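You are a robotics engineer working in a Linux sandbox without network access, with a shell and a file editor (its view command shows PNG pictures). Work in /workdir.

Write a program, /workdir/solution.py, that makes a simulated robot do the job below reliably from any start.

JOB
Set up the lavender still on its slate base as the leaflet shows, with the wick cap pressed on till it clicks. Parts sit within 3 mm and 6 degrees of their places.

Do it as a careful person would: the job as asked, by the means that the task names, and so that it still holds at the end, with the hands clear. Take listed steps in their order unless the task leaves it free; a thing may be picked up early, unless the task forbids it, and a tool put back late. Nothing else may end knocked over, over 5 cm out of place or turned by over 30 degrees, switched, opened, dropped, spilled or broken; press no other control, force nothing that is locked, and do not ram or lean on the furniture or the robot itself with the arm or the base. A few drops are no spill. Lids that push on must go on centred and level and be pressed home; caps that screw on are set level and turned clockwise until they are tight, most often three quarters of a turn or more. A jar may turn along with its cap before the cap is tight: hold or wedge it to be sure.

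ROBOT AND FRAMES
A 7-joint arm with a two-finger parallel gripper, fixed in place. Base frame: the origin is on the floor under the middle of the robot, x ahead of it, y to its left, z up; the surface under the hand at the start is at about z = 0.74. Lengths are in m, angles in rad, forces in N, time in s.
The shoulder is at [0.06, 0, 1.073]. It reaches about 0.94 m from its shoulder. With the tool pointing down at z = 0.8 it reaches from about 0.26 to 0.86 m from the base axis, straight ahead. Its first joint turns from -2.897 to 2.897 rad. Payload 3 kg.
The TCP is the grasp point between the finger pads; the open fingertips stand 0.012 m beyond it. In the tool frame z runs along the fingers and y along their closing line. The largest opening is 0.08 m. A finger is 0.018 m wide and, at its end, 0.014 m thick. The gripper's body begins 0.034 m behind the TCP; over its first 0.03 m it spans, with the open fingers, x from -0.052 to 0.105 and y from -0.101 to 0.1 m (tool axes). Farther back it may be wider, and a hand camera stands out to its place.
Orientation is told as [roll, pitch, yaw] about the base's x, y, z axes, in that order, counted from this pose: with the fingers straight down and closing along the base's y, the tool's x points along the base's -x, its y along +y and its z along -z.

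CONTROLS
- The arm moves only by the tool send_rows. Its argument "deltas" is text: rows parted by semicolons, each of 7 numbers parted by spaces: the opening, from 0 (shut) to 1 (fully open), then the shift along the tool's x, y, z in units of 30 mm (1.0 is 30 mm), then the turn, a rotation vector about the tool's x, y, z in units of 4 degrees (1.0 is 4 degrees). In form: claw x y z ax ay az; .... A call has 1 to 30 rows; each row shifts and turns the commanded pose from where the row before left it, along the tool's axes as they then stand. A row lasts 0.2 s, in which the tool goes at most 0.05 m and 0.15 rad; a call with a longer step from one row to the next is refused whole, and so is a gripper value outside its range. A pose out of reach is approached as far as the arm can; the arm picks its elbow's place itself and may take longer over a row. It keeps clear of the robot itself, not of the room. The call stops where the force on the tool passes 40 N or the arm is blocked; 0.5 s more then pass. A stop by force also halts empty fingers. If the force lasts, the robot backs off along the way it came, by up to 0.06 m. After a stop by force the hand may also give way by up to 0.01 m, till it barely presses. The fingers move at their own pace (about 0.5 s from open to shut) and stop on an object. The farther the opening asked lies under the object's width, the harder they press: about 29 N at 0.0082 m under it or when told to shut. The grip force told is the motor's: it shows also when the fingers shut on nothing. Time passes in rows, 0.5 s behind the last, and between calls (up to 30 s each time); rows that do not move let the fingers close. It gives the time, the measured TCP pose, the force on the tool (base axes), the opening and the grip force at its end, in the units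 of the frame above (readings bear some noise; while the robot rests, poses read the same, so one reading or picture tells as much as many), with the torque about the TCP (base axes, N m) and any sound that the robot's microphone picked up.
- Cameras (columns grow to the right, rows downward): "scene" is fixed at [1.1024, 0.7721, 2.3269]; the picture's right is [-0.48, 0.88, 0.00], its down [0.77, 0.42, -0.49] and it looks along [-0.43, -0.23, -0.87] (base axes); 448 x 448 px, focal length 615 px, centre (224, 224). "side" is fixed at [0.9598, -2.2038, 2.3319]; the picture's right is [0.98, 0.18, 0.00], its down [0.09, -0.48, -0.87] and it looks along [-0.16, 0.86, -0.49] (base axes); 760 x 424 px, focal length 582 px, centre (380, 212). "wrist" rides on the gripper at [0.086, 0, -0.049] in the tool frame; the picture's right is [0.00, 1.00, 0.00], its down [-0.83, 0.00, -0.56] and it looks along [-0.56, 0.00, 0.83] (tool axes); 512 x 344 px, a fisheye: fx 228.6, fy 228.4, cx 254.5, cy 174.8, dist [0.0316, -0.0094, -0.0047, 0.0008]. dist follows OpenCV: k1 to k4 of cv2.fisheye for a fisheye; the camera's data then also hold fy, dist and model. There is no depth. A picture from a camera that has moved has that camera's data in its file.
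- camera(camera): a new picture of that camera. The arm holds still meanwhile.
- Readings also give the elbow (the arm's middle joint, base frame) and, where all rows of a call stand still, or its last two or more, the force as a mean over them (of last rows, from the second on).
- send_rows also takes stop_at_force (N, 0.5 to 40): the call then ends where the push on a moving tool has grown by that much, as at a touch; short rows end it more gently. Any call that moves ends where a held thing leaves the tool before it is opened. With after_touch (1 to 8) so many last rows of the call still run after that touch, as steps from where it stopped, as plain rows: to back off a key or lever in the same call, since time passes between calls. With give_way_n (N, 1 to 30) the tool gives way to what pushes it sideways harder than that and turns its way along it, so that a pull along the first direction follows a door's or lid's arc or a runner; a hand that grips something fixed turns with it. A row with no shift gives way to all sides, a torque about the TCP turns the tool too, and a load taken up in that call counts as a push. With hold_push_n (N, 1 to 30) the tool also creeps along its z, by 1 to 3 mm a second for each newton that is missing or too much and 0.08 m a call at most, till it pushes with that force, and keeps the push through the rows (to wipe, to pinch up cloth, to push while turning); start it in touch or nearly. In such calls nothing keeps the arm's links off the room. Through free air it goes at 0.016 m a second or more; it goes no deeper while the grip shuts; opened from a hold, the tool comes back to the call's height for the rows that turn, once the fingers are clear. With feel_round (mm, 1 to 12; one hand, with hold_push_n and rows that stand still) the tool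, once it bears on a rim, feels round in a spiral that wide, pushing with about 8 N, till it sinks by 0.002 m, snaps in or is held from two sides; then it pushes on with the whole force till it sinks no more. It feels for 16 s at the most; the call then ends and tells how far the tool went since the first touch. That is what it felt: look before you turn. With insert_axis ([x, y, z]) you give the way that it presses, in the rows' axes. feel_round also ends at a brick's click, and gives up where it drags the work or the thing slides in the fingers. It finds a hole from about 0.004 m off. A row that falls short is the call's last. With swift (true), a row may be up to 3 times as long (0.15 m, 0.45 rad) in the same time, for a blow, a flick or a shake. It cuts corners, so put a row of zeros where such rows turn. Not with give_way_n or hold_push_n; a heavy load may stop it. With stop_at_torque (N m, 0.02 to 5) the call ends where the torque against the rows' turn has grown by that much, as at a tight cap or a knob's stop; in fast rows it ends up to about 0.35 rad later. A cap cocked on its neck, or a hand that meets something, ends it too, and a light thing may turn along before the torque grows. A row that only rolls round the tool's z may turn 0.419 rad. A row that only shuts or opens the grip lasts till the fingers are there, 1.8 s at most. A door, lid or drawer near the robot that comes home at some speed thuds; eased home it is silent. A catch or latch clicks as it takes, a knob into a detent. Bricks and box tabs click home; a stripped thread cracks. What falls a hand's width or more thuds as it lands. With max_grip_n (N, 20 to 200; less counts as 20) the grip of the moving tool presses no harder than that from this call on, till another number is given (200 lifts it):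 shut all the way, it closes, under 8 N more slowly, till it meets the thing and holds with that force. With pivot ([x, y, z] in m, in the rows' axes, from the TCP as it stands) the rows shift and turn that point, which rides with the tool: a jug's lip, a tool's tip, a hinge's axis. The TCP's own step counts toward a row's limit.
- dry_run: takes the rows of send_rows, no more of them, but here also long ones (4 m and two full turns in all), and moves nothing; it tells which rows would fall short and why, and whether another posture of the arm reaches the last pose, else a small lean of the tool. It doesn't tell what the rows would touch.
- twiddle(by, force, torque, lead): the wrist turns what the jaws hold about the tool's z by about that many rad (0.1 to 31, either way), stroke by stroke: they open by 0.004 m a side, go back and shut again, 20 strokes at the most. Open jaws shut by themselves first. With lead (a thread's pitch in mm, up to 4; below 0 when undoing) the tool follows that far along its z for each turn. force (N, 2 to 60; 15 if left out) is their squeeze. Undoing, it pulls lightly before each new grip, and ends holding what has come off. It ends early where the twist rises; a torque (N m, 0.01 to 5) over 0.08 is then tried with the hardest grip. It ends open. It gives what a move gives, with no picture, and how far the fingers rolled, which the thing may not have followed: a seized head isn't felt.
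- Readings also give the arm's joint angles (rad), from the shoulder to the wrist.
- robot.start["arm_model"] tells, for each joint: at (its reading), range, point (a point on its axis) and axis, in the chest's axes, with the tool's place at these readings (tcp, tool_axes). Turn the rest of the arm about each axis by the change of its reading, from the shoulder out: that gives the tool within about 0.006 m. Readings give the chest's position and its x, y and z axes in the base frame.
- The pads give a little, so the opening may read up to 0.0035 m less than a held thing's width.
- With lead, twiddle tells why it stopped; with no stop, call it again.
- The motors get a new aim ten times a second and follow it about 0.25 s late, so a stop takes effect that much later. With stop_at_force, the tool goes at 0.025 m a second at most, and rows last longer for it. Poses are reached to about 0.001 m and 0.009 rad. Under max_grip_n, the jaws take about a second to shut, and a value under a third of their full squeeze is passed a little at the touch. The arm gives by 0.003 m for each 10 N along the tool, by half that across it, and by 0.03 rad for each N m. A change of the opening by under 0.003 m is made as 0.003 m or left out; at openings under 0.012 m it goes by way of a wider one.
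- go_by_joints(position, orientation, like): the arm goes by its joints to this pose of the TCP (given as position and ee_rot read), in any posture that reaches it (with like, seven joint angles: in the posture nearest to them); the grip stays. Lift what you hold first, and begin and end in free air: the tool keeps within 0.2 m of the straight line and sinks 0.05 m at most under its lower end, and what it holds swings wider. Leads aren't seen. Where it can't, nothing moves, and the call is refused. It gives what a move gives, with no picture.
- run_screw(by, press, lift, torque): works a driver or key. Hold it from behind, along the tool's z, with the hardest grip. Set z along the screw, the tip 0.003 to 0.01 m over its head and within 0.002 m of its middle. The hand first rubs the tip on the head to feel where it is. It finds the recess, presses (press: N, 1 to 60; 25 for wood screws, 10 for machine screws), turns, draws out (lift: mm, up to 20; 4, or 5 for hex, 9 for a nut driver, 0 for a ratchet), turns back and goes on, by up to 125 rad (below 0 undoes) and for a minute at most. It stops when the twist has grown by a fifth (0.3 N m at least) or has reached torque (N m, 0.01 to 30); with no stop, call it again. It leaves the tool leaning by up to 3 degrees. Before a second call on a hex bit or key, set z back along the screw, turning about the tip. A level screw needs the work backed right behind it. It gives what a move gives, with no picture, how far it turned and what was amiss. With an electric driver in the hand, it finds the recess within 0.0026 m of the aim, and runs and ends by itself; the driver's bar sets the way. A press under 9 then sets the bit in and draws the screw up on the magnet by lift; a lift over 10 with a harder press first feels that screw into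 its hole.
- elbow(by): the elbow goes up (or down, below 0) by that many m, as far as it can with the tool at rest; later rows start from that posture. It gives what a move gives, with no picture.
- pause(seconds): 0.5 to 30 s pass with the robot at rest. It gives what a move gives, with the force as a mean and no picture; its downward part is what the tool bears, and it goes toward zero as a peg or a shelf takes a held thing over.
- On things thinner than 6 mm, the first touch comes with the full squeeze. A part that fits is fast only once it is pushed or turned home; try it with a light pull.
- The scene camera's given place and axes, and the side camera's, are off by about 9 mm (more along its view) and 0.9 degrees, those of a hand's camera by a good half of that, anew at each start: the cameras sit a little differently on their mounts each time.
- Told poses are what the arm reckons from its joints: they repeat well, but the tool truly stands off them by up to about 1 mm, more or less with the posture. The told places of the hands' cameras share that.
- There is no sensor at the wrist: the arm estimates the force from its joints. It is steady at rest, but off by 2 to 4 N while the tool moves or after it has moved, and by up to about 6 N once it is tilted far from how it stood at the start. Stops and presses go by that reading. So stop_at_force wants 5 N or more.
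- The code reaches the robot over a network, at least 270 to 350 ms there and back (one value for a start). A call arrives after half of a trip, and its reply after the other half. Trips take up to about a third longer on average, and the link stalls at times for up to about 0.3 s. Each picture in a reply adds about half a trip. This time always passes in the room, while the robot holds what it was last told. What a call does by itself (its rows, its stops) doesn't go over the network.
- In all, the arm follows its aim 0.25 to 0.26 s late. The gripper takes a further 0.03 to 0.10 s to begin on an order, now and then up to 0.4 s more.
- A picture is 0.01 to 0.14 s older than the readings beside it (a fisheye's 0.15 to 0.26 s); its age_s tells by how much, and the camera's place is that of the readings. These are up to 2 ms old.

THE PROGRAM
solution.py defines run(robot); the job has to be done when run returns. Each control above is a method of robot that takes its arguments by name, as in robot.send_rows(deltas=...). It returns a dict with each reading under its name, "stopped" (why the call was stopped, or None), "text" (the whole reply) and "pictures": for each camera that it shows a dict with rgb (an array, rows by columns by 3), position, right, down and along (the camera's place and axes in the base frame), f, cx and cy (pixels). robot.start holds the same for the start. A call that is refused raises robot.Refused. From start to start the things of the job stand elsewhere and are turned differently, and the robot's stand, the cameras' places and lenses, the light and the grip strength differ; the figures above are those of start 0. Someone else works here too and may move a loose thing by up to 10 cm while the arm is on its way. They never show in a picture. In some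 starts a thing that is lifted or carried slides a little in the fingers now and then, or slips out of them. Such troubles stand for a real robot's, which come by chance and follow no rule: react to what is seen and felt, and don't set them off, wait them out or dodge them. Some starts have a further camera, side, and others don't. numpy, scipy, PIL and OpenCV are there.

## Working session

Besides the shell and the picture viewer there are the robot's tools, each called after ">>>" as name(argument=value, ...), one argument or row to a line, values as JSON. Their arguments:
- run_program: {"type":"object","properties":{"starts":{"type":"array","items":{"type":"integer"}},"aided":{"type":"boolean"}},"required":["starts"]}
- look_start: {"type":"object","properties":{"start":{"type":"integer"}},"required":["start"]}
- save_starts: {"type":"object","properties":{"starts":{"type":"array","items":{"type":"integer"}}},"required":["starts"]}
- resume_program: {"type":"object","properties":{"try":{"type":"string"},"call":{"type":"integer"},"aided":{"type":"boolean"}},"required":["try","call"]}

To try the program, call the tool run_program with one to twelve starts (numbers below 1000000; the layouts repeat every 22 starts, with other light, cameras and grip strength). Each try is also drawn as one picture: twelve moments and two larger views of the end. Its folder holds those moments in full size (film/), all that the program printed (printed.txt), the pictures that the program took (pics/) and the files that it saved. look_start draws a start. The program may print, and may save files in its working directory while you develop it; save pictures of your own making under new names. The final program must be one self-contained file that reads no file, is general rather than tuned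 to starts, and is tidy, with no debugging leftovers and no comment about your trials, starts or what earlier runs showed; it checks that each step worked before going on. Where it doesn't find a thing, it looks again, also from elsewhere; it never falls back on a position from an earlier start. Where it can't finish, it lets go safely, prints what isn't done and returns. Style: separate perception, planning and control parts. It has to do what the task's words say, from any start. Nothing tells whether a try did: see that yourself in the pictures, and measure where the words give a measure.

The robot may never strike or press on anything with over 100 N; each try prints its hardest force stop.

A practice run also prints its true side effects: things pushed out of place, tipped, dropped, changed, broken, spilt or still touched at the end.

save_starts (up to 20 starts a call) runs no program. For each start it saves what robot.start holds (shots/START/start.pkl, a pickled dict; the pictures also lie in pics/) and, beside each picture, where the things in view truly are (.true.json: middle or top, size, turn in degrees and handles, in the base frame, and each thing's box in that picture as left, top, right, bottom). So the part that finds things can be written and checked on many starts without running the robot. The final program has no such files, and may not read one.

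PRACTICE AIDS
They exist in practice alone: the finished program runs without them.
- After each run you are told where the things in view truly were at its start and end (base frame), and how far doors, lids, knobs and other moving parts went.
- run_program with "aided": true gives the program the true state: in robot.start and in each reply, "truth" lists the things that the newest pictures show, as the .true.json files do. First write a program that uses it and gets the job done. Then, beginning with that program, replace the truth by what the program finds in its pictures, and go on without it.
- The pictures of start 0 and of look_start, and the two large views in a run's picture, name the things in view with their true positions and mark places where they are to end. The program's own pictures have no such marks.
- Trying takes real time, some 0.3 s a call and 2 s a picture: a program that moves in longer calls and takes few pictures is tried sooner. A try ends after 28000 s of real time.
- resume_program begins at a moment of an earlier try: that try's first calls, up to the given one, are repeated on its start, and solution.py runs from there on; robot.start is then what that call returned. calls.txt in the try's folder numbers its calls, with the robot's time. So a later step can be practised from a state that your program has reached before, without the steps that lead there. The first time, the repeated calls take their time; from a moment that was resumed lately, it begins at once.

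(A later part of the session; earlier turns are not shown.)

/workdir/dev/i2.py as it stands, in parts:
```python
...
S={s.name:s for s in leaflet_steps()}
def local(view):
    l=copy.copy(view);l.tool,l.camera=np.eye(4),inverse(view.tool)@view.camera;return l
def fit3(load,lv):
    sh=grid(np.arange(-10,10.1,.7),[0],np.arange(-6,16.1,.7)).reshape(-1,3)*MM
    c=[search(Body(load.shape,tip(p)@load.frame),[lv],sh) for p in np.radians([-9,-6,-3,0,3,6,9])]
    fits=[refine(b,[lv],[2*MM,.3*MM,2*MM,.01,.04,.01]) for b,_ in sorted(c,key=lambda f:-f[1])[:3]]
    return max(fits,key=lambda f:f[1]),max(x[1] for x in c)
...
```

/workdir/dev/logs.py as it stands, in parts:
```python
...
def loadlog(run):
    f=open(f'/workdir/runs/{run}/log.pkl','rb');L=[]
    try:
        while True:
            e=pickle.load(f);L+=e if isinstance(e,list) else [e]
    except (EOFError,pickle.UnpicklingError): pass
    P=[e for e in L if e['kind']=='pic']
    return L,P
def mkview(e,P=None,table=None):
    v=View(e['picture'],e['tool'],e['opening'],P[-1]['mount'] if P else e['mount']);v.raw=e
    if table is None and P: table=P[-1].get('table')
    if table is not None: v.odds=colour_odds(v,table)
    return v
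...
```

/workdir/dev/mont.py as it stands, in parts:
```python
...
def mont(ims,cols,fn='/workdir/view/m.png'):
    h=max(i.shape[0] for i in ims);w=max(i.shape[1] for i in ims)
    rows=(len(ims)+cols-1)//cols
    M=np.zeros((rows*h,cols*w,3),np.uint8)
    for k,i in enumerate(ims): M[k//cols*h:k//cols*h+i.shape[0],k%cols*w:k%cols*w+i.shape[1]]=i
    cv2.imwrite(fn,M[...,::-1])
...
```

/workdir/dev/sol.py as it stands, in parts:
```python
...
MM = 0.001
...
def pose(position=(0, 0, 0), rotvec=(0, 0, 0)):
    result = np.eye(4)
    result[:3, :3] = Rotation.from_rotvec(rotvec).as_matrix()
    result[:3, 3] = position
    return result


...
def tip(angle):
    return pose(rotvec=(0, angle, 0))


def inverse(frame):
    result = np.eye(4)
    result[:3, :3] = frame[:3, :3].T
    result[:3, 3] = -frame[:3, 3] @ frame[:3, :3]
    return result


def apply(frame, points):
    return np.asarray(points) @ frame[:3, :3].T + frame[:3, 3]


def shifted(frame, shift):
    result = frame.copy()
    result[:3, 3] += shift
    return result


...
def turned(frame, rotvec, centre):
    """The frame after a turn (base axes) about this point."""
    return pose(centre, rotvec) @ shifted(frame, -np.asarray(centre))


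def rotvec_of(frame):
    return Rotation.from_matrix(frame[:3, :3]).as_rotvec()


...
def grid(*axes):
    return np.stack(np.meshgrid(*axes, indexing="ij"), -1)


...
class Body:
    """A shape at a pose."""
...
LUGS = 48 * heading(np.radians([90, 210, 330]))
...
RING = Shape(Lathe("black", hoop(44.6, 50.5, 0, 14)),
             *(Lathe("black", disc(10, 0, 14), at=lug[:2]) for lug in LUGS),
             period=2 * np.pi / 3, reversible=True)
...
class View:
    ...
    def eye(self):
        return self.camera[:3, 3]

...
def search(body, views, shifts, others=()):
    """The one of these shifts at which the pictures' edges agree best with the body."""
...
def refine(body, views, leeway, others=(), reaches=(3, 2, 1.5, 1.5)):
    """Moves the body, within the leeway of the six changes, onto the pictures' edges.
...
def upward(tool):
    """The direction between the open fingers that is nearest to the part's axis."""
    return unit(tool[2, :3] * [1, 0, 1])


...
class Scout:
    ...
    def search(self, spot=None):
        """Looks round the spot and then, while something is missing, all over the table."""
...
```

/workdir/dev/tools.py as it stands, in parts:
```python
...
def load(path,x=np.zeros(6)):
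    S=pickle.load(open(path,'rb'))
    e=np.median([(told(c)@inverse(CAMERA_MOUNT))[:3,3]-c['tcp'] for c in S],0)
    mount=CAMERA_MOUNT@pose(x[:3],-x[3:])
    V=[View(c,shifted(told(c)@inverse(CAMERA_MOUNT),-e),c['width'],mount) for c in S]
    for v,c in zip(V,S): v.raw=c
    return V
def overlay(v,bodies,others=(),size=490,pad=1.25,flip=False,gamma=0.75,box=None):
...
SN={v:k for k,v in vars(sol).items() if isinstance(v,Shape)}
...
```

```bash
cd /workdir/runs; awk '/^look \[flame ring\]/{f=1} f{print} /^look \[drop ring\]/{exit}' 012_start10/log.txt | grep -v "^   " | cut -c1-250
```

```text
look [flame ring] body=[78.2, 660.1, 740.9]/[0.0, 0.0, 81.0] was=[79.2, 659.5, 740.9]/[0.0, 0.0, 81.0] quality=0.824 grip=[40.9, 23.6, 15.5]/[155.9, -90.0, 0.0] cost=0.525
shut [flame ring] held=[0.3, 47.5, 14.7]/[155.9, -89.6, 0.1] shown=0.772
load [flame ring] held=[0.3, 47.2, 14.7]/[155.9, -89.6, 0.1] kept_shown=0.349 slid=[0.5, 0.1, 3.2] shown=0.656
slate [flame ring] slate=[594.8, 530.3, 740.9]/[-0.0, -0.0, -122.2] was=[594.8, 530.6, 740.9]/[-0.0, -0.0, -122.3] shown=0.914
sunk [flame ring] touched=True proud=11.2 miss=[-0.7, 0.5, 11.2]
load [flame ring] held=[0.7, 47.3, 17.9]/[155.9, -89.7, -0.6] kept_shown=0.728 slid=[0.1, 0.1, -0.7] shown=0.728
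pushed [flame ring] proud=6.22
load [flame ring] held=[0.7, 47.3, 17.9]/[155.9, -89.7, -0.6] kept_shown=0.32 slid=[-0.2, -0.0, 4.6] shown=0.333
slate [flame ring] slate=[594.9, 530.6, 740.9]/[-0.0, -0.0, -122.2] was=[594.8, 530.6, 740.9]/[-0.0, -0.0, -122.3] shown=0.793
sunk [flame ring] touched=True proud=6.35 miss=[0.5, 0.8, 6.3]
load [flame ring] held=[0.5, 47.2, 22.5]/[155.9, -89.5, -0.9] kept_shown=0.235 slid=[0.1, 0.0, 9.4] shown=0.195
pushed [flame ring] proud=6.15
felt [flame ring] proud=6.05 text=mean force: [-0.94, -0.44, 6.79] | the tool went since the first touch: [-0.0023, 0.0017, -0.0001]
load [flame ring] held=[0.5, 47.2, 22.5]/[155.9, -89.5, -0.9] kept_shown=0.275 slid=[0.1, 0.0, 16.3] shown=0.306
slate [flame ring] slate=[594.9, 530.5, 740.9]/[-0.0, -0.0, -122.2] was=[594.8, 530.6, 740.9]/[-0.0, -0.0, -122.3] shown=0.789
sunk [flame ring] touched=False proud=-7.77 miss=[0.3, 0.2, -7.8]
load [flame ring] held=[0.3, 47.2, 14.7]/[155.9, -89.6, 0.1] kept_shown=0.316 slid=[0.7, 0.1, 2.4] shown=0.681
trouble [flame ring] what=the flame ring won't go in tool=[124.5, 652.3, 818.1]/[-116.6, 136.1, 1.1]
before placed 9 missing [] 
inspect [flame ring] name=leg 6 seated_shown=0.858 free_shown=0.885 off=0.156 part=[0.4, -0.1, 0.0]/[0.0, 0.0, 168.0]
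inspect [flame ring] name=leg 5 seated_shown=0.852 free_shown=0.884 off=0.131 part=[0.2, 0.4, 0.0]/[-0.0, 0.0, -144.0]
inspect [flame ring] name=leg 4 seated_shown=0.862 free_shown=0.867 off=0.153 part=[0.4, 0.1, 0.0]/[0.0, -0.0, 120.0]
inspect [flame ring] name=leg 3 seated_shown=0.864 free_shown=0.892 off=0.0625 part=[-0.2, 0.1, 0.0]/[0.0, -0.0, 168.0]
inspect [flame ring] name=leg 2 seated_shown=0.919 free_shown=0.935 off=0.0773 part=[-0.2, 0.0, 0.0]/[0.0, -0.0, -24.0]
inspect [flame ring] name=leg 1 seated_shown=0.876 free_shown=0.93 off=0.0888 part=[0.1, -0.3, -0.0]/[0.0, -0.0, -36.0]
inspect [flame ring] name=wick cap seated_shown=0.902 free_shown=0.888 off=0.28 part=[0.8, 0.0, 0.0]/[0.0, -0.0, 156.0]
inspect [flame ring] name=beaker seated_shown=0.859 free_shown=0.905 off=0.431 part=[1.1, 0.7, 0.2]/[0.0, -0.1, -156.0]
scene placed 9 missing [] 
look [flame ring] body=[77.5, 660.0, 740.9]/[0.0, 0.0, 77.3] was=[78.2, 660.1, 740.9]/[0.0, 0.0, 81.0] quality=0.871 grip=[40.9, 23.6, 15.5]/[155.9, -90.0, 0.0] cost=0.525
shut [flame ring] held=[0.5, 47.2, 15.6]/[155.3, -90.5, 0.0] shown=0.727
load [flame ring] held=[0.5, 47.2, 15.6]/[155.3, -90.5, 0.0] kept_shown=0.331 slid=[0.1, -0.1, 5.7] shown=0.65
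slate [flame ring] slate=[594.8, 530.4, 740.9]/[-0.0, -0.0, -122.2] was=[594.8, 530.6, 740.9]/[-0.0, -0.0, -122.3] shown=0.914
sunk [flame ring] touched=True proud=9.95 miss=[0.9, 0.7, 9.9]
load [flame ring] held=[0.6, 47.1, 21.2]/[155.5, -90.5, -0.4] kept_shown=0.578 slid=[0.3, 0.1, -1.0] shown=0.578
pushed [flame ring] proud=4.6
load [flame ring] held=[0.6, 47.1, 21.2]/[155.5, -90.5, -0.4] kept_shown=0.321 slid=[-0.2, 0.0, 3.5] shown=0.286
slate [flame ring] slate=[594.6, 530.5, 740.9]/[-0.0, -0.0, -122.2] was=[594.8, 530.6, 740.9]/[-0.0, -0.0, -122.3] shown=0.815
sunk [flame ring] touched=True proud=10.2 miss=[0.5, 1.9, 10.2]
load [flame ring] held=[0.6, 47.1, 21.2]/[155.5, -90.5, -0.4] kept_shown=0.393 slid=[0.1, 0.0, -0.0] shown=0.393
pushed [flame ring] proud=10
felt [flame ring] proud=9.69 text=mean force: [-1.05, -0.27, 6.73] | the tool went since the first touch: [0.0012, 0.002, -0.0004]
load [flame ring] held=[0.6, 47.1, 21.2]/[155.5, -90.5, -0.4] kept_shown=0.603 slid=[0.1, 0.1, -1.1] shown=0.603
slate [flame ring] slate=[594.9, 530.4, 740.9]/[-0.0, -0.0, -122.2] was=[594.8, 530.6, 740.9]/[-0.0, -0.0, -122.3] shown=0.87
sunk [flame ring] touched=True proud=9.67 miss=[0.3, -0.5, 9.7]
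load [flame ring] held=[0.6, 47.1, 21.2]/[155.5, -90.5, -0.4] kept_shown=0.516 slid=[-0.4, 0.1, -1.0] shown=0.516
pushed [flame ring] proud=9.49
felt [flame ring] proud=9.4 text=mean force: [-1.17, -0.23, 7.01] | the tool went since the first touch: [-0.0024, -0.0008, -0.0002]
load [flame ring] held=[0.5, 47.2, 15.6]/[155.3, -90.5, 0.0] kept_shown=0.284 slid=[0.2, 0.0, 4.4] shown=0.641
trouble [flame ring] what=the flame ring won't go in tool=[123.6, 649.7, 820.3]/[-112.0, 140.5, 0.4]
before placed 9 missing [] 
inspect [flame ring] name=leg 6 seated_shown=0.862 free_shown=0.912 off=0.149 part=[0.4, -0.2, 0.0]/[0.0, 0.0, 168.0]
inspect [flame ring] name=leg 5 seated_shown=0.87 free_shown=0.907 off=0.15 part=[-0.0, 0.5, 0.0]/[-0.0, 0.0, -144.0]
inspect [flame ring] name=leg 4 seated_shown=0.848 free_shown=0.868 off=0.105 part=[0.2, 0.2, 0.0]/[0.0, -0.0, 120.0]
inspect [flame ring] name=leg 3 seated_shown=0.877 free_shown=0.911 off=0.211 part=[0.0, 0.6, 0.0]/[0.0, -0.0, 168.0]
inspect [flame ring] name=leg 2 seated_shown=0.925 free_shown=0.917 off=0.205 part=[-0.6, 0.2, 0.0]/[0.0, -0.0, -24.1]
inspect [flame ring] name=leg 1 seated_shown=0.881 free_shown=0.913 off=0.0883 part=[0.3, 0.1, 0.0]/[-0.0, -0.0, -35.9]
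inspect [flame ring] name=wick cap seated_shown=0.888 free_shown=0.894 off=0.277 part=[0.8, 0.1, 0.1]/[0.0, -0.0, 156.0]
inspect [flame ring] name=beaker seated_shown=0.877 free_shown=0.885 off=0.413 part=[1.0, 0.7, 0.2]/[0.1, -0.1, -156.0]
scene placed 9 missing [] 
look [flame ring] body=[77.2, 660.4, 740.9]/[0.0, 0.0, 73.3] was=[77.5, 660.0, 740.9]/[0.0, 0.0, 77.3] quality=0.861 grip=[40.9, 23.6, 15.5]/[155.9, -90.0, 0.0] cost=0.522
shut [flame ring] held=[0.1, 46.8, 15.6]/[-155.3, 90.5, 0.4] shown=0.754
load [flame ring] held=[0.1, 47.2, 15.6]/[-155.3, 90.5, 0.4] kept_shown=0.39 slid=[0.1, 0.1, 3.5] shown=0.829
slate [flame ring] slate=[594.6, 530.5, 740.9]/[-0.0, -0.0, -122.3] was=[594.8, 530.6, 740.9]/[-0.0, -0.0, -122.3] shown=0.921
sunk [flame ring] touched=True proud=0.587 miss=[1.1, 0.8, 0.6]
slate [flame ring] slate=[594.8, 530.6, 740.9]/[-0.0, -0.0, -122.3] was=[594.8, 530.6, 740.9]/[-0.0, -0.0, -122.3] shown=0.917
measure [flame ring] off=[-0.7, 0.5, 0.1]/[0.0, 0.1, 0.0] shown=0.866 misfit=0.293
look [drop ring] body=[312.7, 625.1, 740.9]/[0.0, 0.0, 71.1] was=[313.5, 624.5, 740.9]/[0.0, 0.0, 71.1] quality=0.888 grip=[40.9, 23.6, 15.5]/[90.0, 155.9, 0.0] cost=0.249
```

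```bash
cd /workdir/dev; cat > i3.py <<'EOF'
from i2 import *
L,P=loadlog('012_start10');ims=[];last=None;first=False
for e in L:
    if e['kind']=='pic': last=e
    if e['step' if 'step' in e else 'kind']!='flame ring': continue
    if e['kind']=='shut': first=True;ims.append(overlay(local(mkview(last,P)),[Body(RING,e['held'])],size=420,pad=1.1))
    if e['kind']=='load' and first:
        first=False;v=mkview(last,P);lv=local(v);load=Body(RING,e['held'])
        (b,s),a=fit3(load,lv)
        f,s6=refine(b,[lv],[2*MM,2*MM,3*MM,.08,.08,.05],reaches=(5,4,3,2,2,1.5,1.5))
        d=f.frame@inverse(load.frame);print(s,s6,(d[:3,3]*1000).round(1),np.degrees(rotvec_of(d)).round(1),'lugs',((apply(f.frame,LUGS*MM)-apply(load.frame,LUGS*MM))*1000).round(1).tolist(),v.opening)
        ims.append(overlay(lv,[f],size=420,pad=1.1))
mont([ims[k] for k in (0,2,4,1,3,5)],3)
EOF
python3 i3.py
```

```text
0.6361626376624868 0.8632222277052859 [3.  0.7 2.3] [0.9 0.2 3. ] lugs [[1.9, -1.8, 2.9], [-2.0, 0.3, 3.9], [1.7, 2.6, 2.6]] 0.0067
0.6327508394835425 0.8635920540231173 [2.4 0.7 3.8] [1.6 0.3 3. ] lugs [[1.3, -1.9, 4.6], [-2.5, 0.1, 6.5], [1.2, 2.4, 4.3]] 0.0067
0.8208657861725102 0.8563362679830412 [-0.1  0.4  2.9] [ 0.7  0.  -0.2] lugs [[-0.0, 0.4, 3.3], [0.2, 0.2, 4.1], [-0.0, 0.1, 3.2]] 0.007
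```

View /workdir/view/m.png

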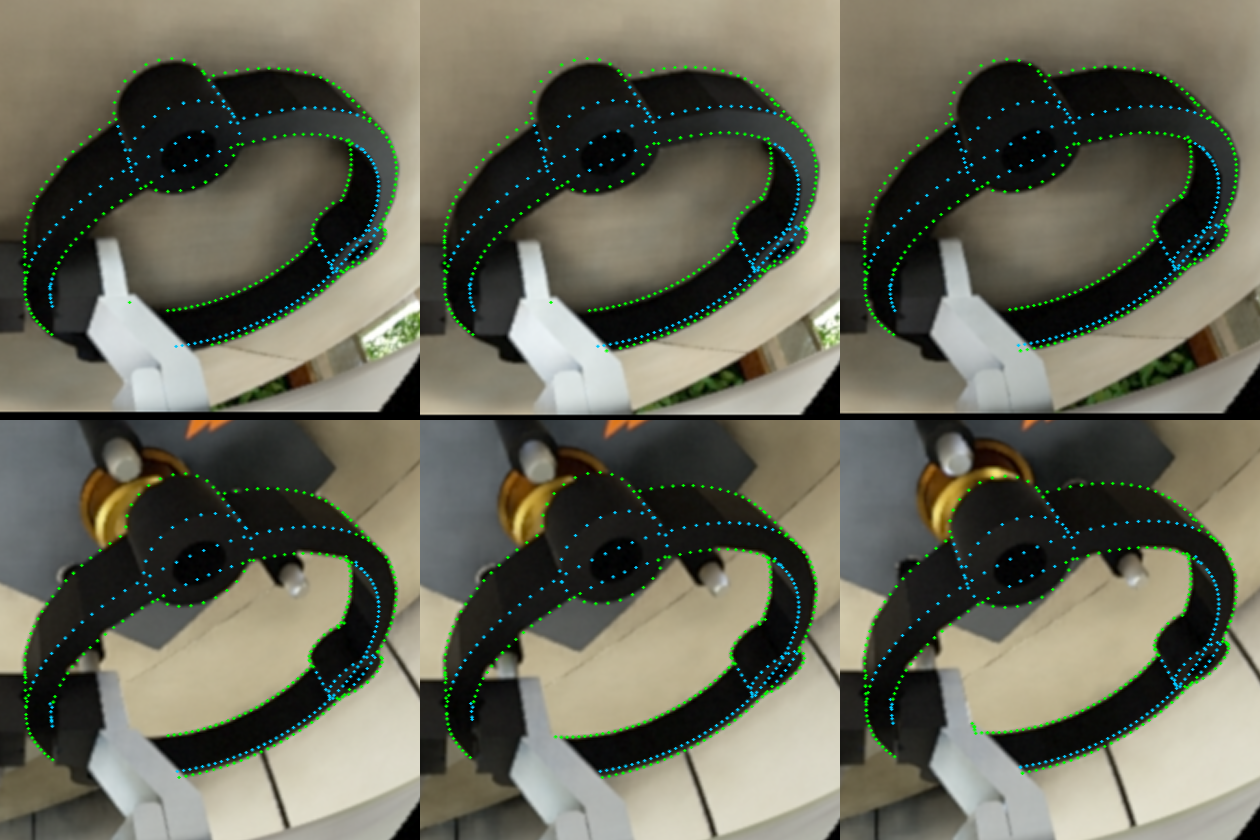

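```bash
cd /workdir/dev; cat > i4.py <<'EOF'
from i2 import *
D=[]
for run in sorted(glob.glob('/workdir/runs/012_start*')):
    run=run.split('/')[-1];L,P=loadlog(run);last=None;first=False
    for e in L:
        if e['kind']=='pic': last=e
        if e['kind']=='look': lk=(last,e['body'],e['grip'])
        if e['kind']=='shut': first=True;sp=last
        if e['kind']=='load' and first:
            first=False;D.append(dict(run=run,step=e['step'],held=e['held'],shut=sp,carry=last,look=lk,mount=P[-1]['mount'],table=P[-1]['table']))
pickle.dump(D,open('/tmp/loads.pkl','wb'));print(len(D))
EOF
python3 i4.py; cat > i5.py <<'EOF'
from i2 import *
D=pickle.load(open('/tmp/loads.pkl','rb'))
def lv(d,k): return local(mkview(d[k],[d]))
if __name__=='__main__':
  R={}
  for d in D:
    sh=S[d['step']].shape;load=Body(sh,d['held']);row=[]
    for k in ('shut','carry'):
        f,s=refine(load,[lv(d,k)],[2*MM,1*MM,2*MM,.02,.03,.03],reaches=(3,3,2,2,1.5,1.5))
        row+=[*((f.frame-load.frame)[:3,3]*1000),*np.degrees(rotvec_of(f.frame@inverse(load.frame))),s]
    R.setdefault(SN[sh],[]).append((d['run'][9:],row))
  np.set_printoptions(precision=1)
  for k,v in R.items():
    a=np.array([r for _,r in v]);print(k,len(a),'shut med',np.median(a[:,:6],0),'mad',np.median(abs(a[:,:6]-np.median(a[:,:6],0)),0)*1.5,'carry med',np.median(a[:,7:13],0),'mad',np.median(abs(a[:,7:13]-np.median(a[:,7:13],0)),0)*1.5,'diff',np.median(abs(a[:,7:13]-a[:,:6]),0)*1.5,f'{np.median(a[:,6]):.2f} {np.median(a[:,13]):.2f}')
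EOF
python3 i5.py
```

```text
98
BURNER 6 shut med [-0.   0.3 -0.4  0.  -0.1  0. ] mad [0.3 0.1 0.2 0.  0.1 0. ] carry med [-0.   0.1 -0.5 -0.  -0.1  0. ] mad [0.3 0.1 0.1 0.2 0.2 0. ] diff [0.4 0.2 0.2 0.2 0.3 0. ] 0.70 0.73
BEAKER 6 shut med [ 0.2  0.1 -0.5  0.  -0.1 -0. ] mad [0.1 0.2 0.4 0.1 0.2 0. ] carry med [-0.3  0.1 -0.5  0.1 -0.3  0. ] mad [0.6 0.1 0.2 0.2 0.1 0. ] diff [0.7 0.2 0.1 0.2 0.3 0. ] 0.80 0.79
CAP 7 shut med [-0.   0.3 -0.2  0.1 -0.  -0. ] mad [0.2 0.1 0.2 0.  0.  0. ] carry med [-0.3  0.2 -0.4  0.1 -0.1 -0. ] mad [0.3 0.1 0.4 0.1 0.2 0. ] diff [0.3 0.  0.1 0.  0.2 0. ] 0.79 0.84
LEG 30 shut med [ 0.   0.2 -0.3  0.1  0.1 -0. ] mad [0.2 0.3 0.2 0.2 0.1 0. ] carry med [ 0.2  0.2 -0.3  0.1  0.2 -0. ] mad [0.2 0.2 0.2 0.2 0.1 0. ] diff [0.3 0.1 0.2 0.1 0.2 0. ] 0.63 0.71
RING 12 shut med [ 0.2  0.3 -0.7  0.1  0.   0.2] mad [0.3 0.3 0.2 0.1 0.1 0.3] carry med [ 0.4  0.  -0.4  0.1 -0.   0.2] mad [0.3 0.2 0.4 0.1 0.1 0.7] diff [0.1 0.1 0.2 0.1 0.1 0.2] 0.79 0.81
BOILER 5 shut med [ 1.1  0.2 -0.4  0.   0.3 -0. ] mad [0.4 0.2 0.  0.1 0.2 0. ] carry med [ 0.5  0.2 -0.4  0.  -0.1 -0. ] mad [0.7 0.1 0.4 0.2 0.1 0. ] diff [0.4 0.1 0.2 0.  0.4 0. ] 0.72 0.67
BUCKET 5 shut med [ 0.3  0.1 -0.5  0.   0.   0.2] mad [0.6 0.2 0.1 0.1 0.1 0.2] carry med [ 0.3 -0.1 -0.4  0.1  0.1  0.1] mad [0.2 0.5 0.1 0.1 0.  0.1] diff [0.3 0.2 0.5 0.2 0.1 0.2] 0.85 0.87
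COLUMN 5 shut med [-0.1  0.2 -0.5 -0.  -0.3 -0. ] mad [0.2 0.2 0.4 0.2 0.6 0. ] carry med [ 0.   0.3 -0.5  0.1 -0.4 -0. ] mad [0.2 0.2 0.1 0.1 0.2 0. ] diff [0.4 0.2 0.1 0.3 0.3 0. ] 0.81 0.80
COIL 6 shut med [ 0.1  0.   0.3 -0.1  0.1  0.1] mad [0.1 0.2 0.8 0.2 0.7 0.2] carry med [ 0.3  0.  -0.1 -0.1  0.1 -0.1] mad [0.5 0.3 0.5 0.4 0.7 0.3] diff [0.5 0.2 0.6 0.2 0.4 0.2] 0.65 0.62
CARTRIDGE 5 shut med [ 0.2  0.2 -0.2  0.1  0.  -0. ] mad [0.1 0.1 0.2 0.1 0.1 0. ] carry med [ 0.   0.2 -0.2  0.   0.  -0. ] mad [0.2 0.  0.2 0.1 0.1 0. ] diff [0.2 0.1 0.2 0.  0.  0. ] 0.76 0.67
HEAD 8 shut med [ 0.4  0.2 -0.5 -0.   0.1 -0. ] mad [0.6 0.2 0.1 0.1 0.3 0. ] carry med [ 0.7  0.1 -0.5  0.   0.1  0. ] mad [0.6 0.1 0.5 0.1 0.1 0. ] diff [0.1 0.1 0.2 0.1 0.1 0. ] 0.76 0.73
PIPE 3 shut med [ 0.1  0.1  0.1  0.2 -0.  -0.1] mad [0.3 0.1 0.1 0.4 0.  0.1] carry med [ 0.1 -0.  -0.3  0.3 -0.   0.2] mad [0.1 0.5 0.  0.1 0.2 0.1] diff [0.7 0.3 0.5 0.1 0.2 0.4] 0.79 0.77
```

```bash
cd /workdir/dev; cat > i6.py <<'EOF'
from i5 import *
REAL={('3','burner'),('3','wick cap'),('3','leg 4'),('3','pipe'),('3','head'),('10','flame ring'),('10','head'),('3','coil'),('10','wick cap')}
def hyps(load,v,down):
    line=np.arange(1.5,16,0.5)[:,None]*MM*down
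    plane=grid(np.arange(-9,9.1,.7),[0],np.arange(-4,12.1,.7)).reshape(-1,3)*MM
    G=[load,search(load,[v],line)[0]]+[search(Body(load.shape,tip(p)@load.frame),[v],plane)[0] for p in np.radians([0,-4,4,-8,8])]
    out=[]
    for g in G:
        b,s=refine(g,[v],[2*MM,1*MM,2*MM,.02,.03,.04],reaches=(3,3,2,2,1.5,1.5))
        out.append((b.frame,s,search(b,[v],np.zeros((1,3)))[1]))
    return out
if __name__=='__main__':
  rng=np.random.default_rng(int(sys.argv[1]));R=[]
  for d in D[int(sys.argv[1])::2]:
    sh=S[d['step']].shape;v=lv(d,'carry');down=-upward(d['carry']['tool']);real=(d['run'][9:],d['step']) in REAL
    for kind in ['none']+([] if real else ['g','g','any','any','pitch']):
        T=np.eye(4)
        if kind!='none':
            a=0 if kind=='g' else rng.uniform(-1.3,1.3);m=rng.uniform(2,7)*MM*(kind!='pitch' or rng.uniform())
            s=apply(tip(a),down)*m
            T=pose(s)@tip(rng.normal()*(0.01 if kind!='pitch' else 0.09))
            if sh is RING:
                c=d['held'][:3,3];T=shifted(T,(-s[0],0,0))@turned(np.eye(4),(0,0,s[0]/c[1]),c)
        assumed=inverse(T)@d['held']
        R.append(dict(run=d['run'][9:],step=d['step'],shape=SN[sh],kind='real' if real else kind,true=d['held'],assumed=assumed,down=down,h=hyps(Body(sh,assumed),v,down)))
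  pickle.dump(R,open(f'/tmp/hy{sys.argv[1]}.pkl','wb'))
EOF
time (python3 i6.py 0 & python3 i6.py 1; wait)
cat > i7.py <<'EOF'
from logs import *
R=pickle.load(open('/tmp/hy0.pkl','rb'))+pickle.load(open('/tmp/hy1.pkl','rb'))
def err(r,f):
    sh=getattr(sol,r['shape']);feet={'RING':LUGS*MM,'PIPE':np.array([[72.5,0,0],[-72.5,0,70]])*MM}.get(r['shape'],np.zeros((1,3)))
    d=apply(f,feet)-apply(r['true'],feet);return np.linalg.norm(d-np.outer(d@r['down'],r['down']),axis=1).max()*1000,abs(d@r['down']).max()*1000
def choose(r,w,c0,cg,cx,cp):
    best=None
    for k,(f,s,a) in enumerate(r['h']):
        d=f@inverse(r['assumed']);t=d[:3,3]*1000;g=t@r['down'];x=abs(np.cross(t,r['down'])[1]);p=abs(np.degrees(rotvec_of(d)[1]))
        sc=w*s+(1-w)*a-c0*(k>0)-cg*max(-g,0)-cx*x-cp*p-0.002*abs(g)
        if best is None or sc>best[0]: best=sc,f,k
    return best[1],best[2]
if __name__=='__main__':
  for par in [(w,c0,0.02,cx,cp) for w in (0,.5,1) for c0 in (0.03,0.08) for cx,cp in ((0.005,0.005),(0.01,0.01),(0.02,0.015))]:
    o=[]
    for kind in ('none','g','any','pitch'):
        E=np.array([err(r,choose(r,*par)[0]) for r in R if r['kind']==kind]);o.append(f"{kind} {(E[:,0]>1.5).mean():.2f}/{(E[:,1]>2).mean():.2f}")
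    print(par,*o)
  for kind in ('none','g','any','pitch'): print(kind,np.mean([min(err(r,h[0])[0] for h in r['h'])>1.5 for r in R if r['kind']==kind]))
EOF
python3 i7.py
```

```text
(0, 0.03, 0.02, 0.005, 0.005) none 0.02/0.01 g 0.08/0.07 any 0.28/0.11 pitch 0.24/0.07
(0, 0.03, 0.02, 0.01, 0.01) none 0.01/0.00 g 0.06/0.07 any 0.27/0.13 pitch 0.33/0.06
(0, 0.03, 0.02, 0.02, 0.015) none 0.00/0.00 g 0.05/0.07 any 0.32/0.17 pitch 0.36/0.10
(0, 0.08, 0.02, 0.005, 0.005) none 0.00/0.00 g 0.07/0.13 any 0.32/0.17 pitch 0.29/0.07
(0, 0.08, 0.02, 0.01, 0.01) none 0.00/0.00 g 0.05/0.15 any 0.30/0.17 pitch 0.35/0.10
(0, 0.08, 0.02, 0.02, 0.015) none 0.00/0.00 g 0.05/0.15 any 0.37/0.23 pitch 0.36/0.13
(0.5, 0.03, 0.02, 0.005, 0.005) none 0.02/0.00 g 0.07/0.08 any 0.24/0.11 pitch 0.24/0.06
(0.5, 0.03, 0.02, 0.01, 0.01) none 0.02/0.00 g 0.05/0.07 any 0.25/0.11 pitch 0.29/0.04
(0.5, 0.03, 0.02, 0.02, 0.015) none 0.02/0.00 g 0.04/0.07 any 0.26/0.11 pitch 0.35/0.12
(0.5, 0.08, 0.02, 0.005, 0.005) none 0.00/0.00 g 0.07/0.12 any 0.26/0.14 pitch 0.27/0.08
(0.5, 0.08, 0.02, 0.01, 0.01) none 0.00/0.00 g 0.05/0.11 any 0.29/0.17 pitch 0.32/0.11
(0.5, 0.08, 0.02, 0.02, 0.015) none 0.00/0.00 g 0.04/0.11 any 0.34/0.21 pitch 0.36/0.14
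(1, 0.03, 0.02, 0.005, 0.005) none 0.02/0.01 g 0.07/0.07 any 0.24/0.12 pitch 0.27/0.05
(1, 0.03, 0.02, 0.01, 0.01) none 0.02/0.00 g 0.04/0.07 any 0.24/0.12 pitch 0.32/0.07
(1, 0.03, 0.02, 0.02, 0.015) none 0.02/0.00 g 0.03/0.08 any 0.26/0.12 pitch 0.33/0.11
(1, 0.08, 0.02, 0.005, 0.005) none 0.02/0.01 g 0.07/0.12 any 0.25/0.16 pitch 0.30/0.10
(1, 0.08, 0.02, 0.01, 0.01) none 0.01/0.00 g 0.04/0.11 any 0.27/0.18 pitch 0.33/0.11
(1, 0.08, 0.02, 0.02, 0.015) none 0.01/0.00 g 0.03/0.11 any 0.30/0.20 pitch 0.36/0.17
none 0.0
g 0.0
any 0.08928571428571429
pitch 0.047619047619047616
real	1m2.856s
user	1m47.376s
sys	0m1.145s
```

```bash
cd /workdir/dev; cat > i8.py <<'EOF'
from i7 import *
par=(0.6,0.03,0.02,0.008,0.008)
for shn in dict.fromkeys(r['shape'] for r in R):
    o=[]
    for kind in ('none','g','any','pitch'):
        E=np.array([err(r,choose(r,*par)[0]) for r in R if r['kind']==kind and r['shape']==shn]);o.append(f"{kind} {(E[:,0]>1.5).sum()}/{len(E)} (>3: {(E[:,0]>3).sum()})")
    print(shn,*o)
for r in R:
    if r['kind']=='real':
        f,k=choose(r,*par);d=f@inverse(r['assumed']);print(r['run'],r['step'],k,(d[:3,3]*1000).round(1),np.degrees(rotvec_of(d)).round(1),[(round(float(s),2),round(float(a),2)) for _,s,a in r['h']])
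EOF
python3 i8.py
cat > i9.py <<'EOF'
from i5 import *
ims=[]
for d in [d for d in D if d['run']=='012_start3' and d['step'] in('leg 4','leg 5','wick cap')]:
    for k in ('shut','carry'): ims.append(overlay(lv(d,k),[Body(S[d['step']].shape,d['held'])],size=400,box=(255,245,100)))
mont([ims[k] for k in (0,2,4,1,3,5)],3)
EOF
python3 i9.py
```

```text
BURNER none 0/5 (>3: 0) g 0/10 (>3: 0) any 1/10 (>3: 0) pitch 2/5 (>3: 0)
CAP none 0/4 (>3: 0) g 1/8 (>3: 0) any 1/8 (>3: 0) pitch 1/4 (>3: 0)
LEG none 0/29 (>3: 0) g 5/58 (>3: 1) any 18/58 (>3: 7) pitch 10/29 (>3: 6)
RING none 0/9 (>3: 0) g 0/18 (>3: 0) any 12/18 (>3: 6) pitch 2/9 (>3: 1)
BUCKET none 0/5 (>3: 0) g 0/10 (>3: 0) any 0/10 (>3: 0) pitch 0/5 (>3: 0)
COIL none 1/4 (>3: 0) g 2/8 (>3: 0) any 2/8 (>3: 0) pitch 1/4 (>3: 0)
HEAD none 0/5 (>3: 0) g 1/10 (>3: 0) any 1/10 (>3: 0) pitch 2/5 (>3: 0)
BOILER none 0/5 (>3: 0) g 0/10 (>3: 0) any 0/10 (>3: 0) pitch 2/5 (>3: 1)
COLUMN none 0/5 (>3: 0) g 0/10 (>3: 0) any 0/10 (>3: 0) pitch 1/5 (>3: 1)
CARTRIDGE none 1/5 (>3: 0) g 2/10 (>3: 0) any 4/10 (>3: 0) pitch 2/5 (>3: 0)
PIPE none 0/2 (>3: 0) g 0/4 (>3: 0) any 1/4 (>3: 0) pitch 0/2 (>3: 0)
BEAKER none 0/6 (>3: 0) g 0/12 (>3: 0) any 0/12 (>3: 0) pitch 0/6 (>3: 0)
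10 wick cap 0 [-0.3  0.5 -0.1] [ 0.1  0.1 -0.1] [(0.9, 0.65), (0.66, 0.24), (0.89, 0.65), (0.68, 0.49), (0.83, 0.57), (0.64, 0.44), (0.72, 0.48)]
10 flame ring 1 [0.9 0.5 2.4] [0.8 0.3 0.5] [(0.34, 0.19), (0.79, 0.59), (0.78, 0.59), (0.45, 0.34), (0.5, 0.5), (0.33, 0.26), (0.4, 0.31)]
10 flame ring 2 [-0.1  0.4  3. ] [ 0.6  0.1 -0.2] [(0.39, 0.23), (0.86, 0.68), (0.87, 0.68), (0.5, 0.4), (0.58, 0.57), (0.38, 0.3), (0.45, 0.35)]
3 burner 2 [-1.1  0.2  5.1] [ 0.  -0.4  0. ] [(0.51, 0.31), (0.78, 0.61), (0.85, 0.61), (0.77, 0.58), (0.75, 0.44), (0.69, 0.54), (0.7, 0.43)]
3 wick cap 2 [-3.   0.3  0.1] [ 0.1 -0.1  0. ] [(0.77, 0.56), (0.47, 0.08), (0.85, 0.59), (0.76, 0.53), (0.73, 0.53), (0.55, 0.43), (0.48, 0.36)]
3 leg 4 1 [-0.   0.1  7.8] [-0.1 -0.1  0. ] [(0.55, 0.4), (0.72, 0.65), (0.65, 0.63), (0.49, 0.57), (0.61, 0.65), (0.72, 0.63), (0.74, 0.68)]
3 coil 0 [-0.5  0.2  0.4] [ 0.4  0.8 -0.2] [(0.58, 0.5), (0.57, 0.52), (0.61, 0.51), (0.59, 0.47), (0.59, 0.45), (0.56, 0.43), (0.54, 0.46)]
3 head 0 [ 0.8  0.1 -0.6] [-0.   0.2 -0. ] [(0.73, 0.55), (0.62, 0.56), (0.74, 0.55), (0.74, 0.57), (0.7, 0.57), (0.74, 0.54), (0.64, 0.55)]
3 head 2 [0.3 0.1 6.5] [0.2 0.3 0. ] [(0.34, 0.2), (0.67, 0.57), (0.75, 0.57), (0.82, 0.58), (0.76, 0.58), (0.63, 0.48), (0.7, 0.6)]
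10 wick cap 0 [-0.   0.4 -1.6] [ 0.1 -0.2 -0.1] [(0.9, 0.67), (0.62, 0.22), (0.85, 0.67), (0.83, 0.58), (0.6, 0.63), (0.63, 0.45), (0.59, 0.5)]
10 flame ring 2 [0.4 0.6 4.1] [1.4 0.3 0.6] [(0.33, 0.17), (0.78, 0.59), (0.78, 0.6), (0.4, 0.29), (0.48, 0.5), (0.4, 0.28), (0.39, 0.32)]
10 head 2 [1.3 0.2 2.9] [-0.1 -0.2  0.1] [(0.59, 0.54), (0.73, 0.72), (0.74, 0.72), (0.81, 0.67), (0.72, 0.7), (0.76, 0.56), (0.72, 0.67)]
3 pipe 2 [ 6.  -0.1  2.5] [ 0.  -0.1 -0.2] [(0.6, 0.33), (0.52, 0.29), (0.71, 0.53), (0.54, 0.49), (0.59, 0.46), (0.53, 0.43), (0.56, 0.36)]
3 coil 2 [-1.3  0.3 -0.7] [ 0.1 -0.3 -0.3] [(0.54, 0.45), (0.64, 0.46), (0.71, 0.51), (0.61, 0.46), (0.56, 0.41), (0.52, 0.44), (0.52, 0.41)]
```

View /workdir/view/m.png

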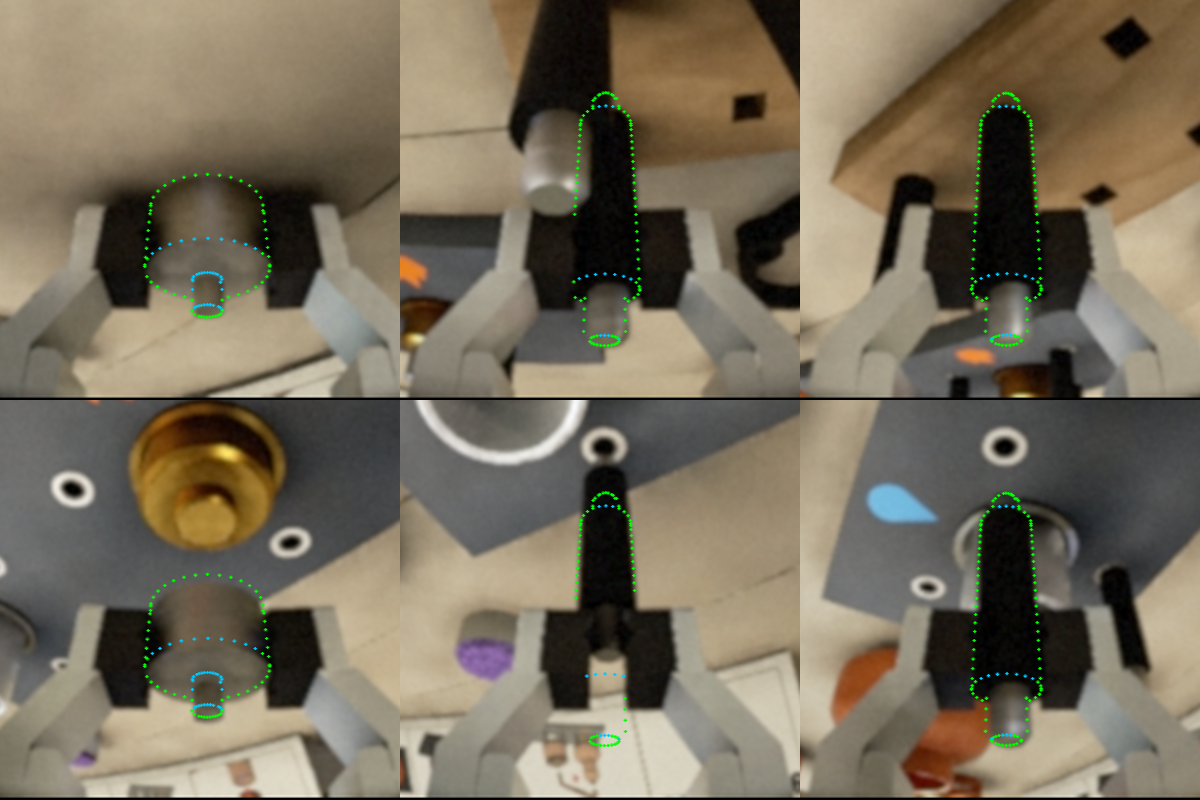

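```bash
cd /workdir/runs; awk '/^shut \[leg 4\]/{f=1} f{print} /^look \[leg 5\]/{exit}' 012_start3/log.txt | grep -v "pic " | cut -c1-290 | sed 's/stopped in row.*asked.*/STOP/; s/mean force: [^|]*//'; echo; awk '/^look \[flame ring\]/{f=1} f{print} /^look \[drop ring\]/{exit}' 012_start6/log.txt | grep -v "pic " | cut -c1-260 | sed 's/stopped in row.*asked.*/STOP/; s/mean force: [^|]*//' | head -40 | grep -v "stop_at_force\|inspect"; echo;  awk '/^look \[beaker\]/{f=1} f{print} /^look \[wick cap\]/{exit}' 012_start11/log.txt | grep -v "^   " | cut -c1-260; grep -h "^measure \[\(cartridge\|pipe\|coil\)" 012_start*/log.txt
```

```text
shut [leg 4] held=[0.0, -0.3, 55.3]/[0.1, 179.9, -0.8] shown=0.512
   c170 t343.4 n9  p[0.2159, 0.4987, 0.8647] F[-2.6, 0.3, -1.9] w0.0073 g24.0 
   c171 t348.2 n19  p[0.5137, 0.4415, 0.8428] F[-2.6, -1.8, -1.8] w0.0073 g24.2 
load [leg 4] held=[0.0, 0.0, 55.3]/[0.1, 179.9, -0.8] kept_shown=0.555 slid=[-0.1, 0.1, 16.4] shown=0.72
slate [leg 4] slate=[429.3, 461.9, 740.3]/[0.0, 0.0, -47.7] was=[429.4, 462.0, 740.3]/[0.0, 0.0, -47.7] shown=0.961
   c173 t349.9 n1 {'stop_at_force': 8} p[0.514, 0.4413, 0.8459] F[-2.2, -2.3, 0.1] w0.0073 g23.5 
   c174 t351.1 n1 {'stop_at_force': 8} p[0.5132, 0.441, 0.8383] F[-3.1, -1.2, -1.6] w0.0073 g23.7 
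   c175 t352.3 n1 {'stop_at_force': 8} p[0.5141, 0.4412, 0.8325] F[-2.0, -2.0, -1.9] w0.0073 g23.8 
   c176 t354.4 n8 {'stop_at_force': 6} p[0.5138, 0.4412, 0.8223] F[-4.1, -1.2, 0.5] w0.0073 g23.5 STOP
sunk [leg 4] touched=True proud=3.25 miss=[0.3, 0.2, 3.2]
load [leg 4] held=[-0.1, 0.1, 71.7]/[0.1, 179.8, -0.7] kept_shown=0.773 slid=[-0.3, 0.0, -0.2] shown=0.773
   c178 t356.6 n4 {'hold_push_n': 10} p[0.5144, 0.4421, 0.8222] F[-4.0, -2.3, 10.5] w0.0073 g23.8 
pushed [leg 4] proud=3.15
   c179 t359.1 n8  p[0.5141, 0.4415, 0.8576] F[-3.9, -2.1, -0.2] w0.0073 g24.5 
   c180 t360.7 n3  p[0.513, 0.4413, 0.8592] F[-1.0, -3.5, -2.1] w0.0073 g24.0 
load [leg 4] held=[-0.1, 0.1, 71.7]/[0.1, 179.8, -0.7] kept_shown=0.822 slid=[-0.0, 0.1, -0.0] shown=0.822
slate [leg 4] slate=[429.4, 462.0, 740.3]/[0.0, 0.0, -47.7] was=[429.4, 462.0, 740.3]/[0.0, 0.0, -47.7] shown=0.964
   c182 t362.8 n1 {'stop_at_force': 8} p[0.514, 0.4413, 0.8468] F[-3.0, -1.9, 0.1] w0.0073 g24.0 
   c183 t364.1 n1 {'stop_at_force': 8} p[0.5141, 0.4414, 0.8387] F[-1.1, -1.3, -1.8] w0.0073 g23.9 
   c184 t365.2 n1 {'stop_at_force': 8} p[0.5128, 0.441, 0.8317] F[-2.2, -1.1, -1.7] w0.0073 g24.1 
   c185 t367.3 n7 {'stop_at_force': 6} p[0.514, 0.4415, 0.822] F[-3.5, -2.5, 1.3] w0.0073 g24.1 STOP
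sunk [leg 4] touched=True proud=2.95 miss=[0.1, 0.6, 2.9]
load [leg 4] held=[-0.1, 0.1, 71.7]/[0.1, 179.8, -0.7] kept_shown=0.715 slid=[-0.2, 0.0, -0.2] shown=0.715
   c187 t369.6 n4 {'hold_push_n': 10} p[0.5142, 0.4419, 0.822] F[-4.3, -2.8, 9.4] w0.0073 g23.7 
pushed [leg 4] proud=2.95
   c188 t386.7 n5 {'hold_push_n': 10, 'feel_round': 3} p[0.5156, 0.4436, 0.8207] F[-3.0, -4.6, 5.1] w0.0072 g24.3 | the tool went since the first touch: [0.0015, 0.0017, -0.0015]
felt [leg 4] proud=1.65 text=| the tool went since the first touch: [0.0015, 0.0017, -0.0015]
   c189 t388.8 n3  p[0.5155, 0.4435, 0.8207] F[-2.1, -2.2, 0.2] w0.0281 g0.0 
   c190 t391.5 n9  p[0.5152, 0.4447, 0.877] F[-2.4, -1.5, -1.5] w0.0281 g0.1 
slate [leg 4] slate=[429.4, 461.7, 740.3]/[0.0, 0.0, -47.7] was=[429.4, 462.0, 740.3]/[0.0, 0.0, -47.7] shown=0.971
measure [leg 4] off=[0.6, 1.8, 0.0]/[-0.0, -0.0, 60.0] shown=0.776 misfit=0.613
   c192 t393.6 n1  p[0.5152, 0.4447, 0.8769] F[-2.5, -1.4, -1.6] w0.0281 g0.1 
   c193 t398.5 n20  p[0.1564, 0.4953, 0.8646] F[-2.1, -0.6, 0.1] w0.0281 g0.1 
look [leg 5] body=[157.0, 496.2, 749.3]/[0.0, 0.0, 0.0] was=[156.4, 496.6, 749.3]/[0.0, 0.0, 0.0] quality=0.903 grip=[0.0, 0.0, 55.0]/[0.0, 180.0, 0.0] cost=0.28

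look [flame ring] body=[262.2, 668.9, 741.3]/[0.0, 0.0, 72.4] was=[263.1, 668.5, 741.3]/[0.0, 0.0, 72.4] quality=0.737 grip=[40.9, 23.6, 15.5]/[155.9, -90.0, 0.0] cost=0.221
   c221 t438.9 n2  p[0.3068, 0.655, 0.797] F[2.1, 2.1, -1.1] w0.0212 g0.1 
   c225 t445.1 n4  p[0.307, 0.6545, 0.7572] F[-0.8, 2.4, -0.9] w0.0068 g41.8 
shut [flame ring] held=[-0.3, 47.5, 16.0]/[155.9, -89.9, -0.3] shown=0.618
   c227 t448.0 n9  p[0.3081, 0.6542, 0.8172] F[2.7, 3.1, 0.1] w0.0 g31.0 | stopped in row 9: the held thing left the tool; the commanded pose is now the measured one
trouble [flame ring] what=a part slipped out of the fingers tool=[308.1, 654.2, 817.2]/[105.7, -145.4, -0.3]
before placed 9 missing ['drop ring'] 
   c228 t450.5 n8  p[0.308, 0.654, 0.8576] F[1.3, 2.7, -1.4] w0.0 g30.8 
   c229 t451.9 n1  p[0.308, 0.654, 0.8575] F[1.3, 2.8, -1.3] w0.0799 g0.1 
   c230 t456.8 n20  p[0.2938, 0.6175, 0.9065] F[1.5, 1.2, -0.9] w0.0799 g0.0 
   c232 t462.2 n20  p[0.2869, 0.5986, 0.9067] F[1.0, 2.2, -0.2] w0.0799 g0.2 
   c234 t467.9 n21  p[0.2941, 0.6168, 0.9063] F[1.2, 1.4, -0.6] w0.0799 g0.0 
   c236 t473.6 n21  p[0.2945, 0.6169, 0.9064] F[1.5, 0.7, -0.2] w0.0799 g0.1 
stray [flame ring] body=[273.8, 666.8, 741.3]/[0.0, 0.0, 29.6] quality=0.476
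scene placed 9 missing [] 
   c238 t483.7 n1  p[0.2946, 0.6169, 0.9065] F[1.4, 0.7, -0.3] w0.0209 g0.2 
   c239 t490.7 n44  p[0.1369, 0.6994, 0.8414] F[0.9, 2.8, -0.8] w0.0209 g0.2 
   c240 t494.3 n44  p[0.0742, 0.7188, 0.8181] F[1.4, 2.8, -1.1] w0.0209 g0.0 
look [flame ring] body=[41.4, 754.3, 741.3]/[0.0, 0.0, 44.7] was=[42.0, 753.9, 741.3]/[0.0, 0.0, 44.7] quality=0.759 grip=[40.9, 23.6, 15.5]/[155.9, -90.0, 0.0] cost=0.262
   c242 t496.7 n3  p[0.0748, 0.7201, 0.7961] F[0.0, 3.2, -2.6] w0.0209 g0.1 
   c246 t502.5 n4  p[0.0747, 0.7207, 0.7565] F[0.3, 0.0, 0.3] w0.0068 g42.1 
shut [flame ring] held=[0.1, 47.2, 15.6]/[155.8, -89.9, -0.6] shown=0.442
   c248 t505.7 n9  p[0.0754, 0.7211, 0.817] F[0.5, 0.7, -2.9] w0.0068 g42.1 
   c249 t511.5 n24  p[0.4666, 0.5419, 0.8652] F[1.7, 2.1, -3.8] w0.0068 g42.1 
load [flame ring] held=[0.1, 47.2, 15.6]/[155.8, -89.9, -0.6] kept_shown=0.784 slid=[-0.0, 0.1, -0.8] shown=0.784
slate [flame ring] slate=[469.2, 500.9, 741.3]/[0.0, 0.0, -48.0] was=[469.4, 501.0, 741.3]/[0.0, 0.0, -48.1] shown=0.985

look [beaker] body=[623.6, 480.1, 739.9]/[0.0, 0.0, 0.0] was=[622.7, 474.4, 739.9]/[0.0, 0.0, 0.0] quality=0.00372 grip=[0.0, 0.0, 29.3]/[0.0, 172.0, 0.0] cost=1.26
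trouble [beaker] what=a part isn't where it was tool=[622.5, 474.3, 829.0]/[-53.3, 164.3, 3.7]
before placed 1 missing [] 
inspect [beaker] name=burner seated_shown=0.782 free_shown=0.711 off=0.449 part=[-0.4, 1.3, 0.1]/[-0.0, -0.0, 0.1]
doubt [beaker] shape=BEAKER body=[622.7, 474.4, 739.9]/[0.0, 0.0, 0.0] quality=0.0273
stray [beaker] body=[668.7, 435.0, 739.9]/[0.0, 0.0, 0.0] quality=0.817
scene placed 1 missing [] 
look [beaker] body=[668.9, 435.7, 739.9]/[0.0, 0.0, 0.0] was=[668.7, 435.0, 739.9]/[0.0, 0.0, 0.0] quality=0.853 grip=[0.0, 0.0, 29.3]/[0.0, 172.0, 0.0] cost=1.26
shut [beaker] held=[3.9, -0.3, 28.9]/[0.4, -172.2, 0.4] shown=0.761
load [beaker] held=[3.9, 0.0, 28.9]/[0.4, -172.2, 0.4] kept_shown=0.714 slid=[-0.0, 0.1, -0.1] shown=0.714
slate [beaker] slate=[497.7, 599.6, 739.9]/[0.0, 0.0, 29.1] was=[497.6, 599.4, 739.9]/[0.0, 0.0, 29.2] shown=0.979
sunk [beaker] touched=True proud=-0.156 miss=[0.9, -0.4, -0.2]
slate [beaker] slate=[497.4, 599.3, 739.9]/[0.0, 0.0, 29.1] was=[497.6, 599.4, 739.9]/[0.0, 0.0, 29.2] shown=0.989
measure [beaker] off=[0.2, -0.4, 0.0]/[0.0, -0.0, 24.0] shown=0.937 misfit=0.14
look [wick cap] body=[366.0, 296.9, 739.9]/[0.0, 0.0, 0.0] was=[365.4, 296.8, 739.9]/[0.0, 0.0, 0.0] quality=0.697 grip=[0.0, 0.0, 16.8]/[-0.0, -172.0, -0.0] cost=2
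measure [coil] off=[-0.1, 0.3, -0.0]/[0.0, -0.0, 0.4] shown=0.478 misfit=0.113
measure [cartridge] off=[-0.9, 1.0, 0.0]/[-0.0, 0.0, 120.0] shown=0.682 misfit=0.462
measure [pipe] off=[-1.1, 0.3, 0.0]/[-0.0, 0.0, -0.5] shown=0.813 misfit=0.377
measure [coil] off=[-0.0, 0.2, -0.0]/[-0.0, -0.0, -0.5] shown=0.69 misfit=0.0751
measure [cartridge] off=[0.7, -1.3, -0.0]/[-0.0, -0.0, 180.0] shown=0.849 misfit=0.483
measure [pipe] off=[-0.5, -0.3, 0.0]/[-0.0, -0.0, 0.2] shown=0.85 misfit=0.204
measure [coil] off=[-0.9, 0.4, -0.0]/[-0.0, -0.0, 0.7] shown=0.609 misfit=0.318
measure [cartridge] off=[-1.9, 1.2, -0.0]/[-0.0, 0.0, 48.0] shown=0.839 misfit=0.752
measure [cartridge] off=[0.2, 0.7, -0.0]/[-0.0, 0.0, 48.0] shown=0.831 misfit=0.249
measure [coil] off=[1.3, -1.1, -0.0]/[-0.0, 0.0, 0.5] shown=0.54 misfit=0.569
measure [cartridge] off=[1.9, -0.7, -0.0]/[0.0, 0.0, 96.0] shown=0.788 misfit=0.688
measure [cartridge] off=[-0.6, -0.5, -0.0]/[0.0, 0.0, 96.0] shown=0.734 misfit=0.26
measure [coil] off=[1.3, -0.3, -0.0]/[-0.0, -0.0, -0.0] shown=0.558 misfit=0.45
measure [coil] off=[0.3, -0.6, -0.0]/[-0.0, 0.0, -0.5] shown=0.546 misfit=0.223
measure [cartridge] off=[1.5, 0.5, 0.0]/[-0.0, -0.0, 108.0] shown=0.52 misfit=0.535
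```

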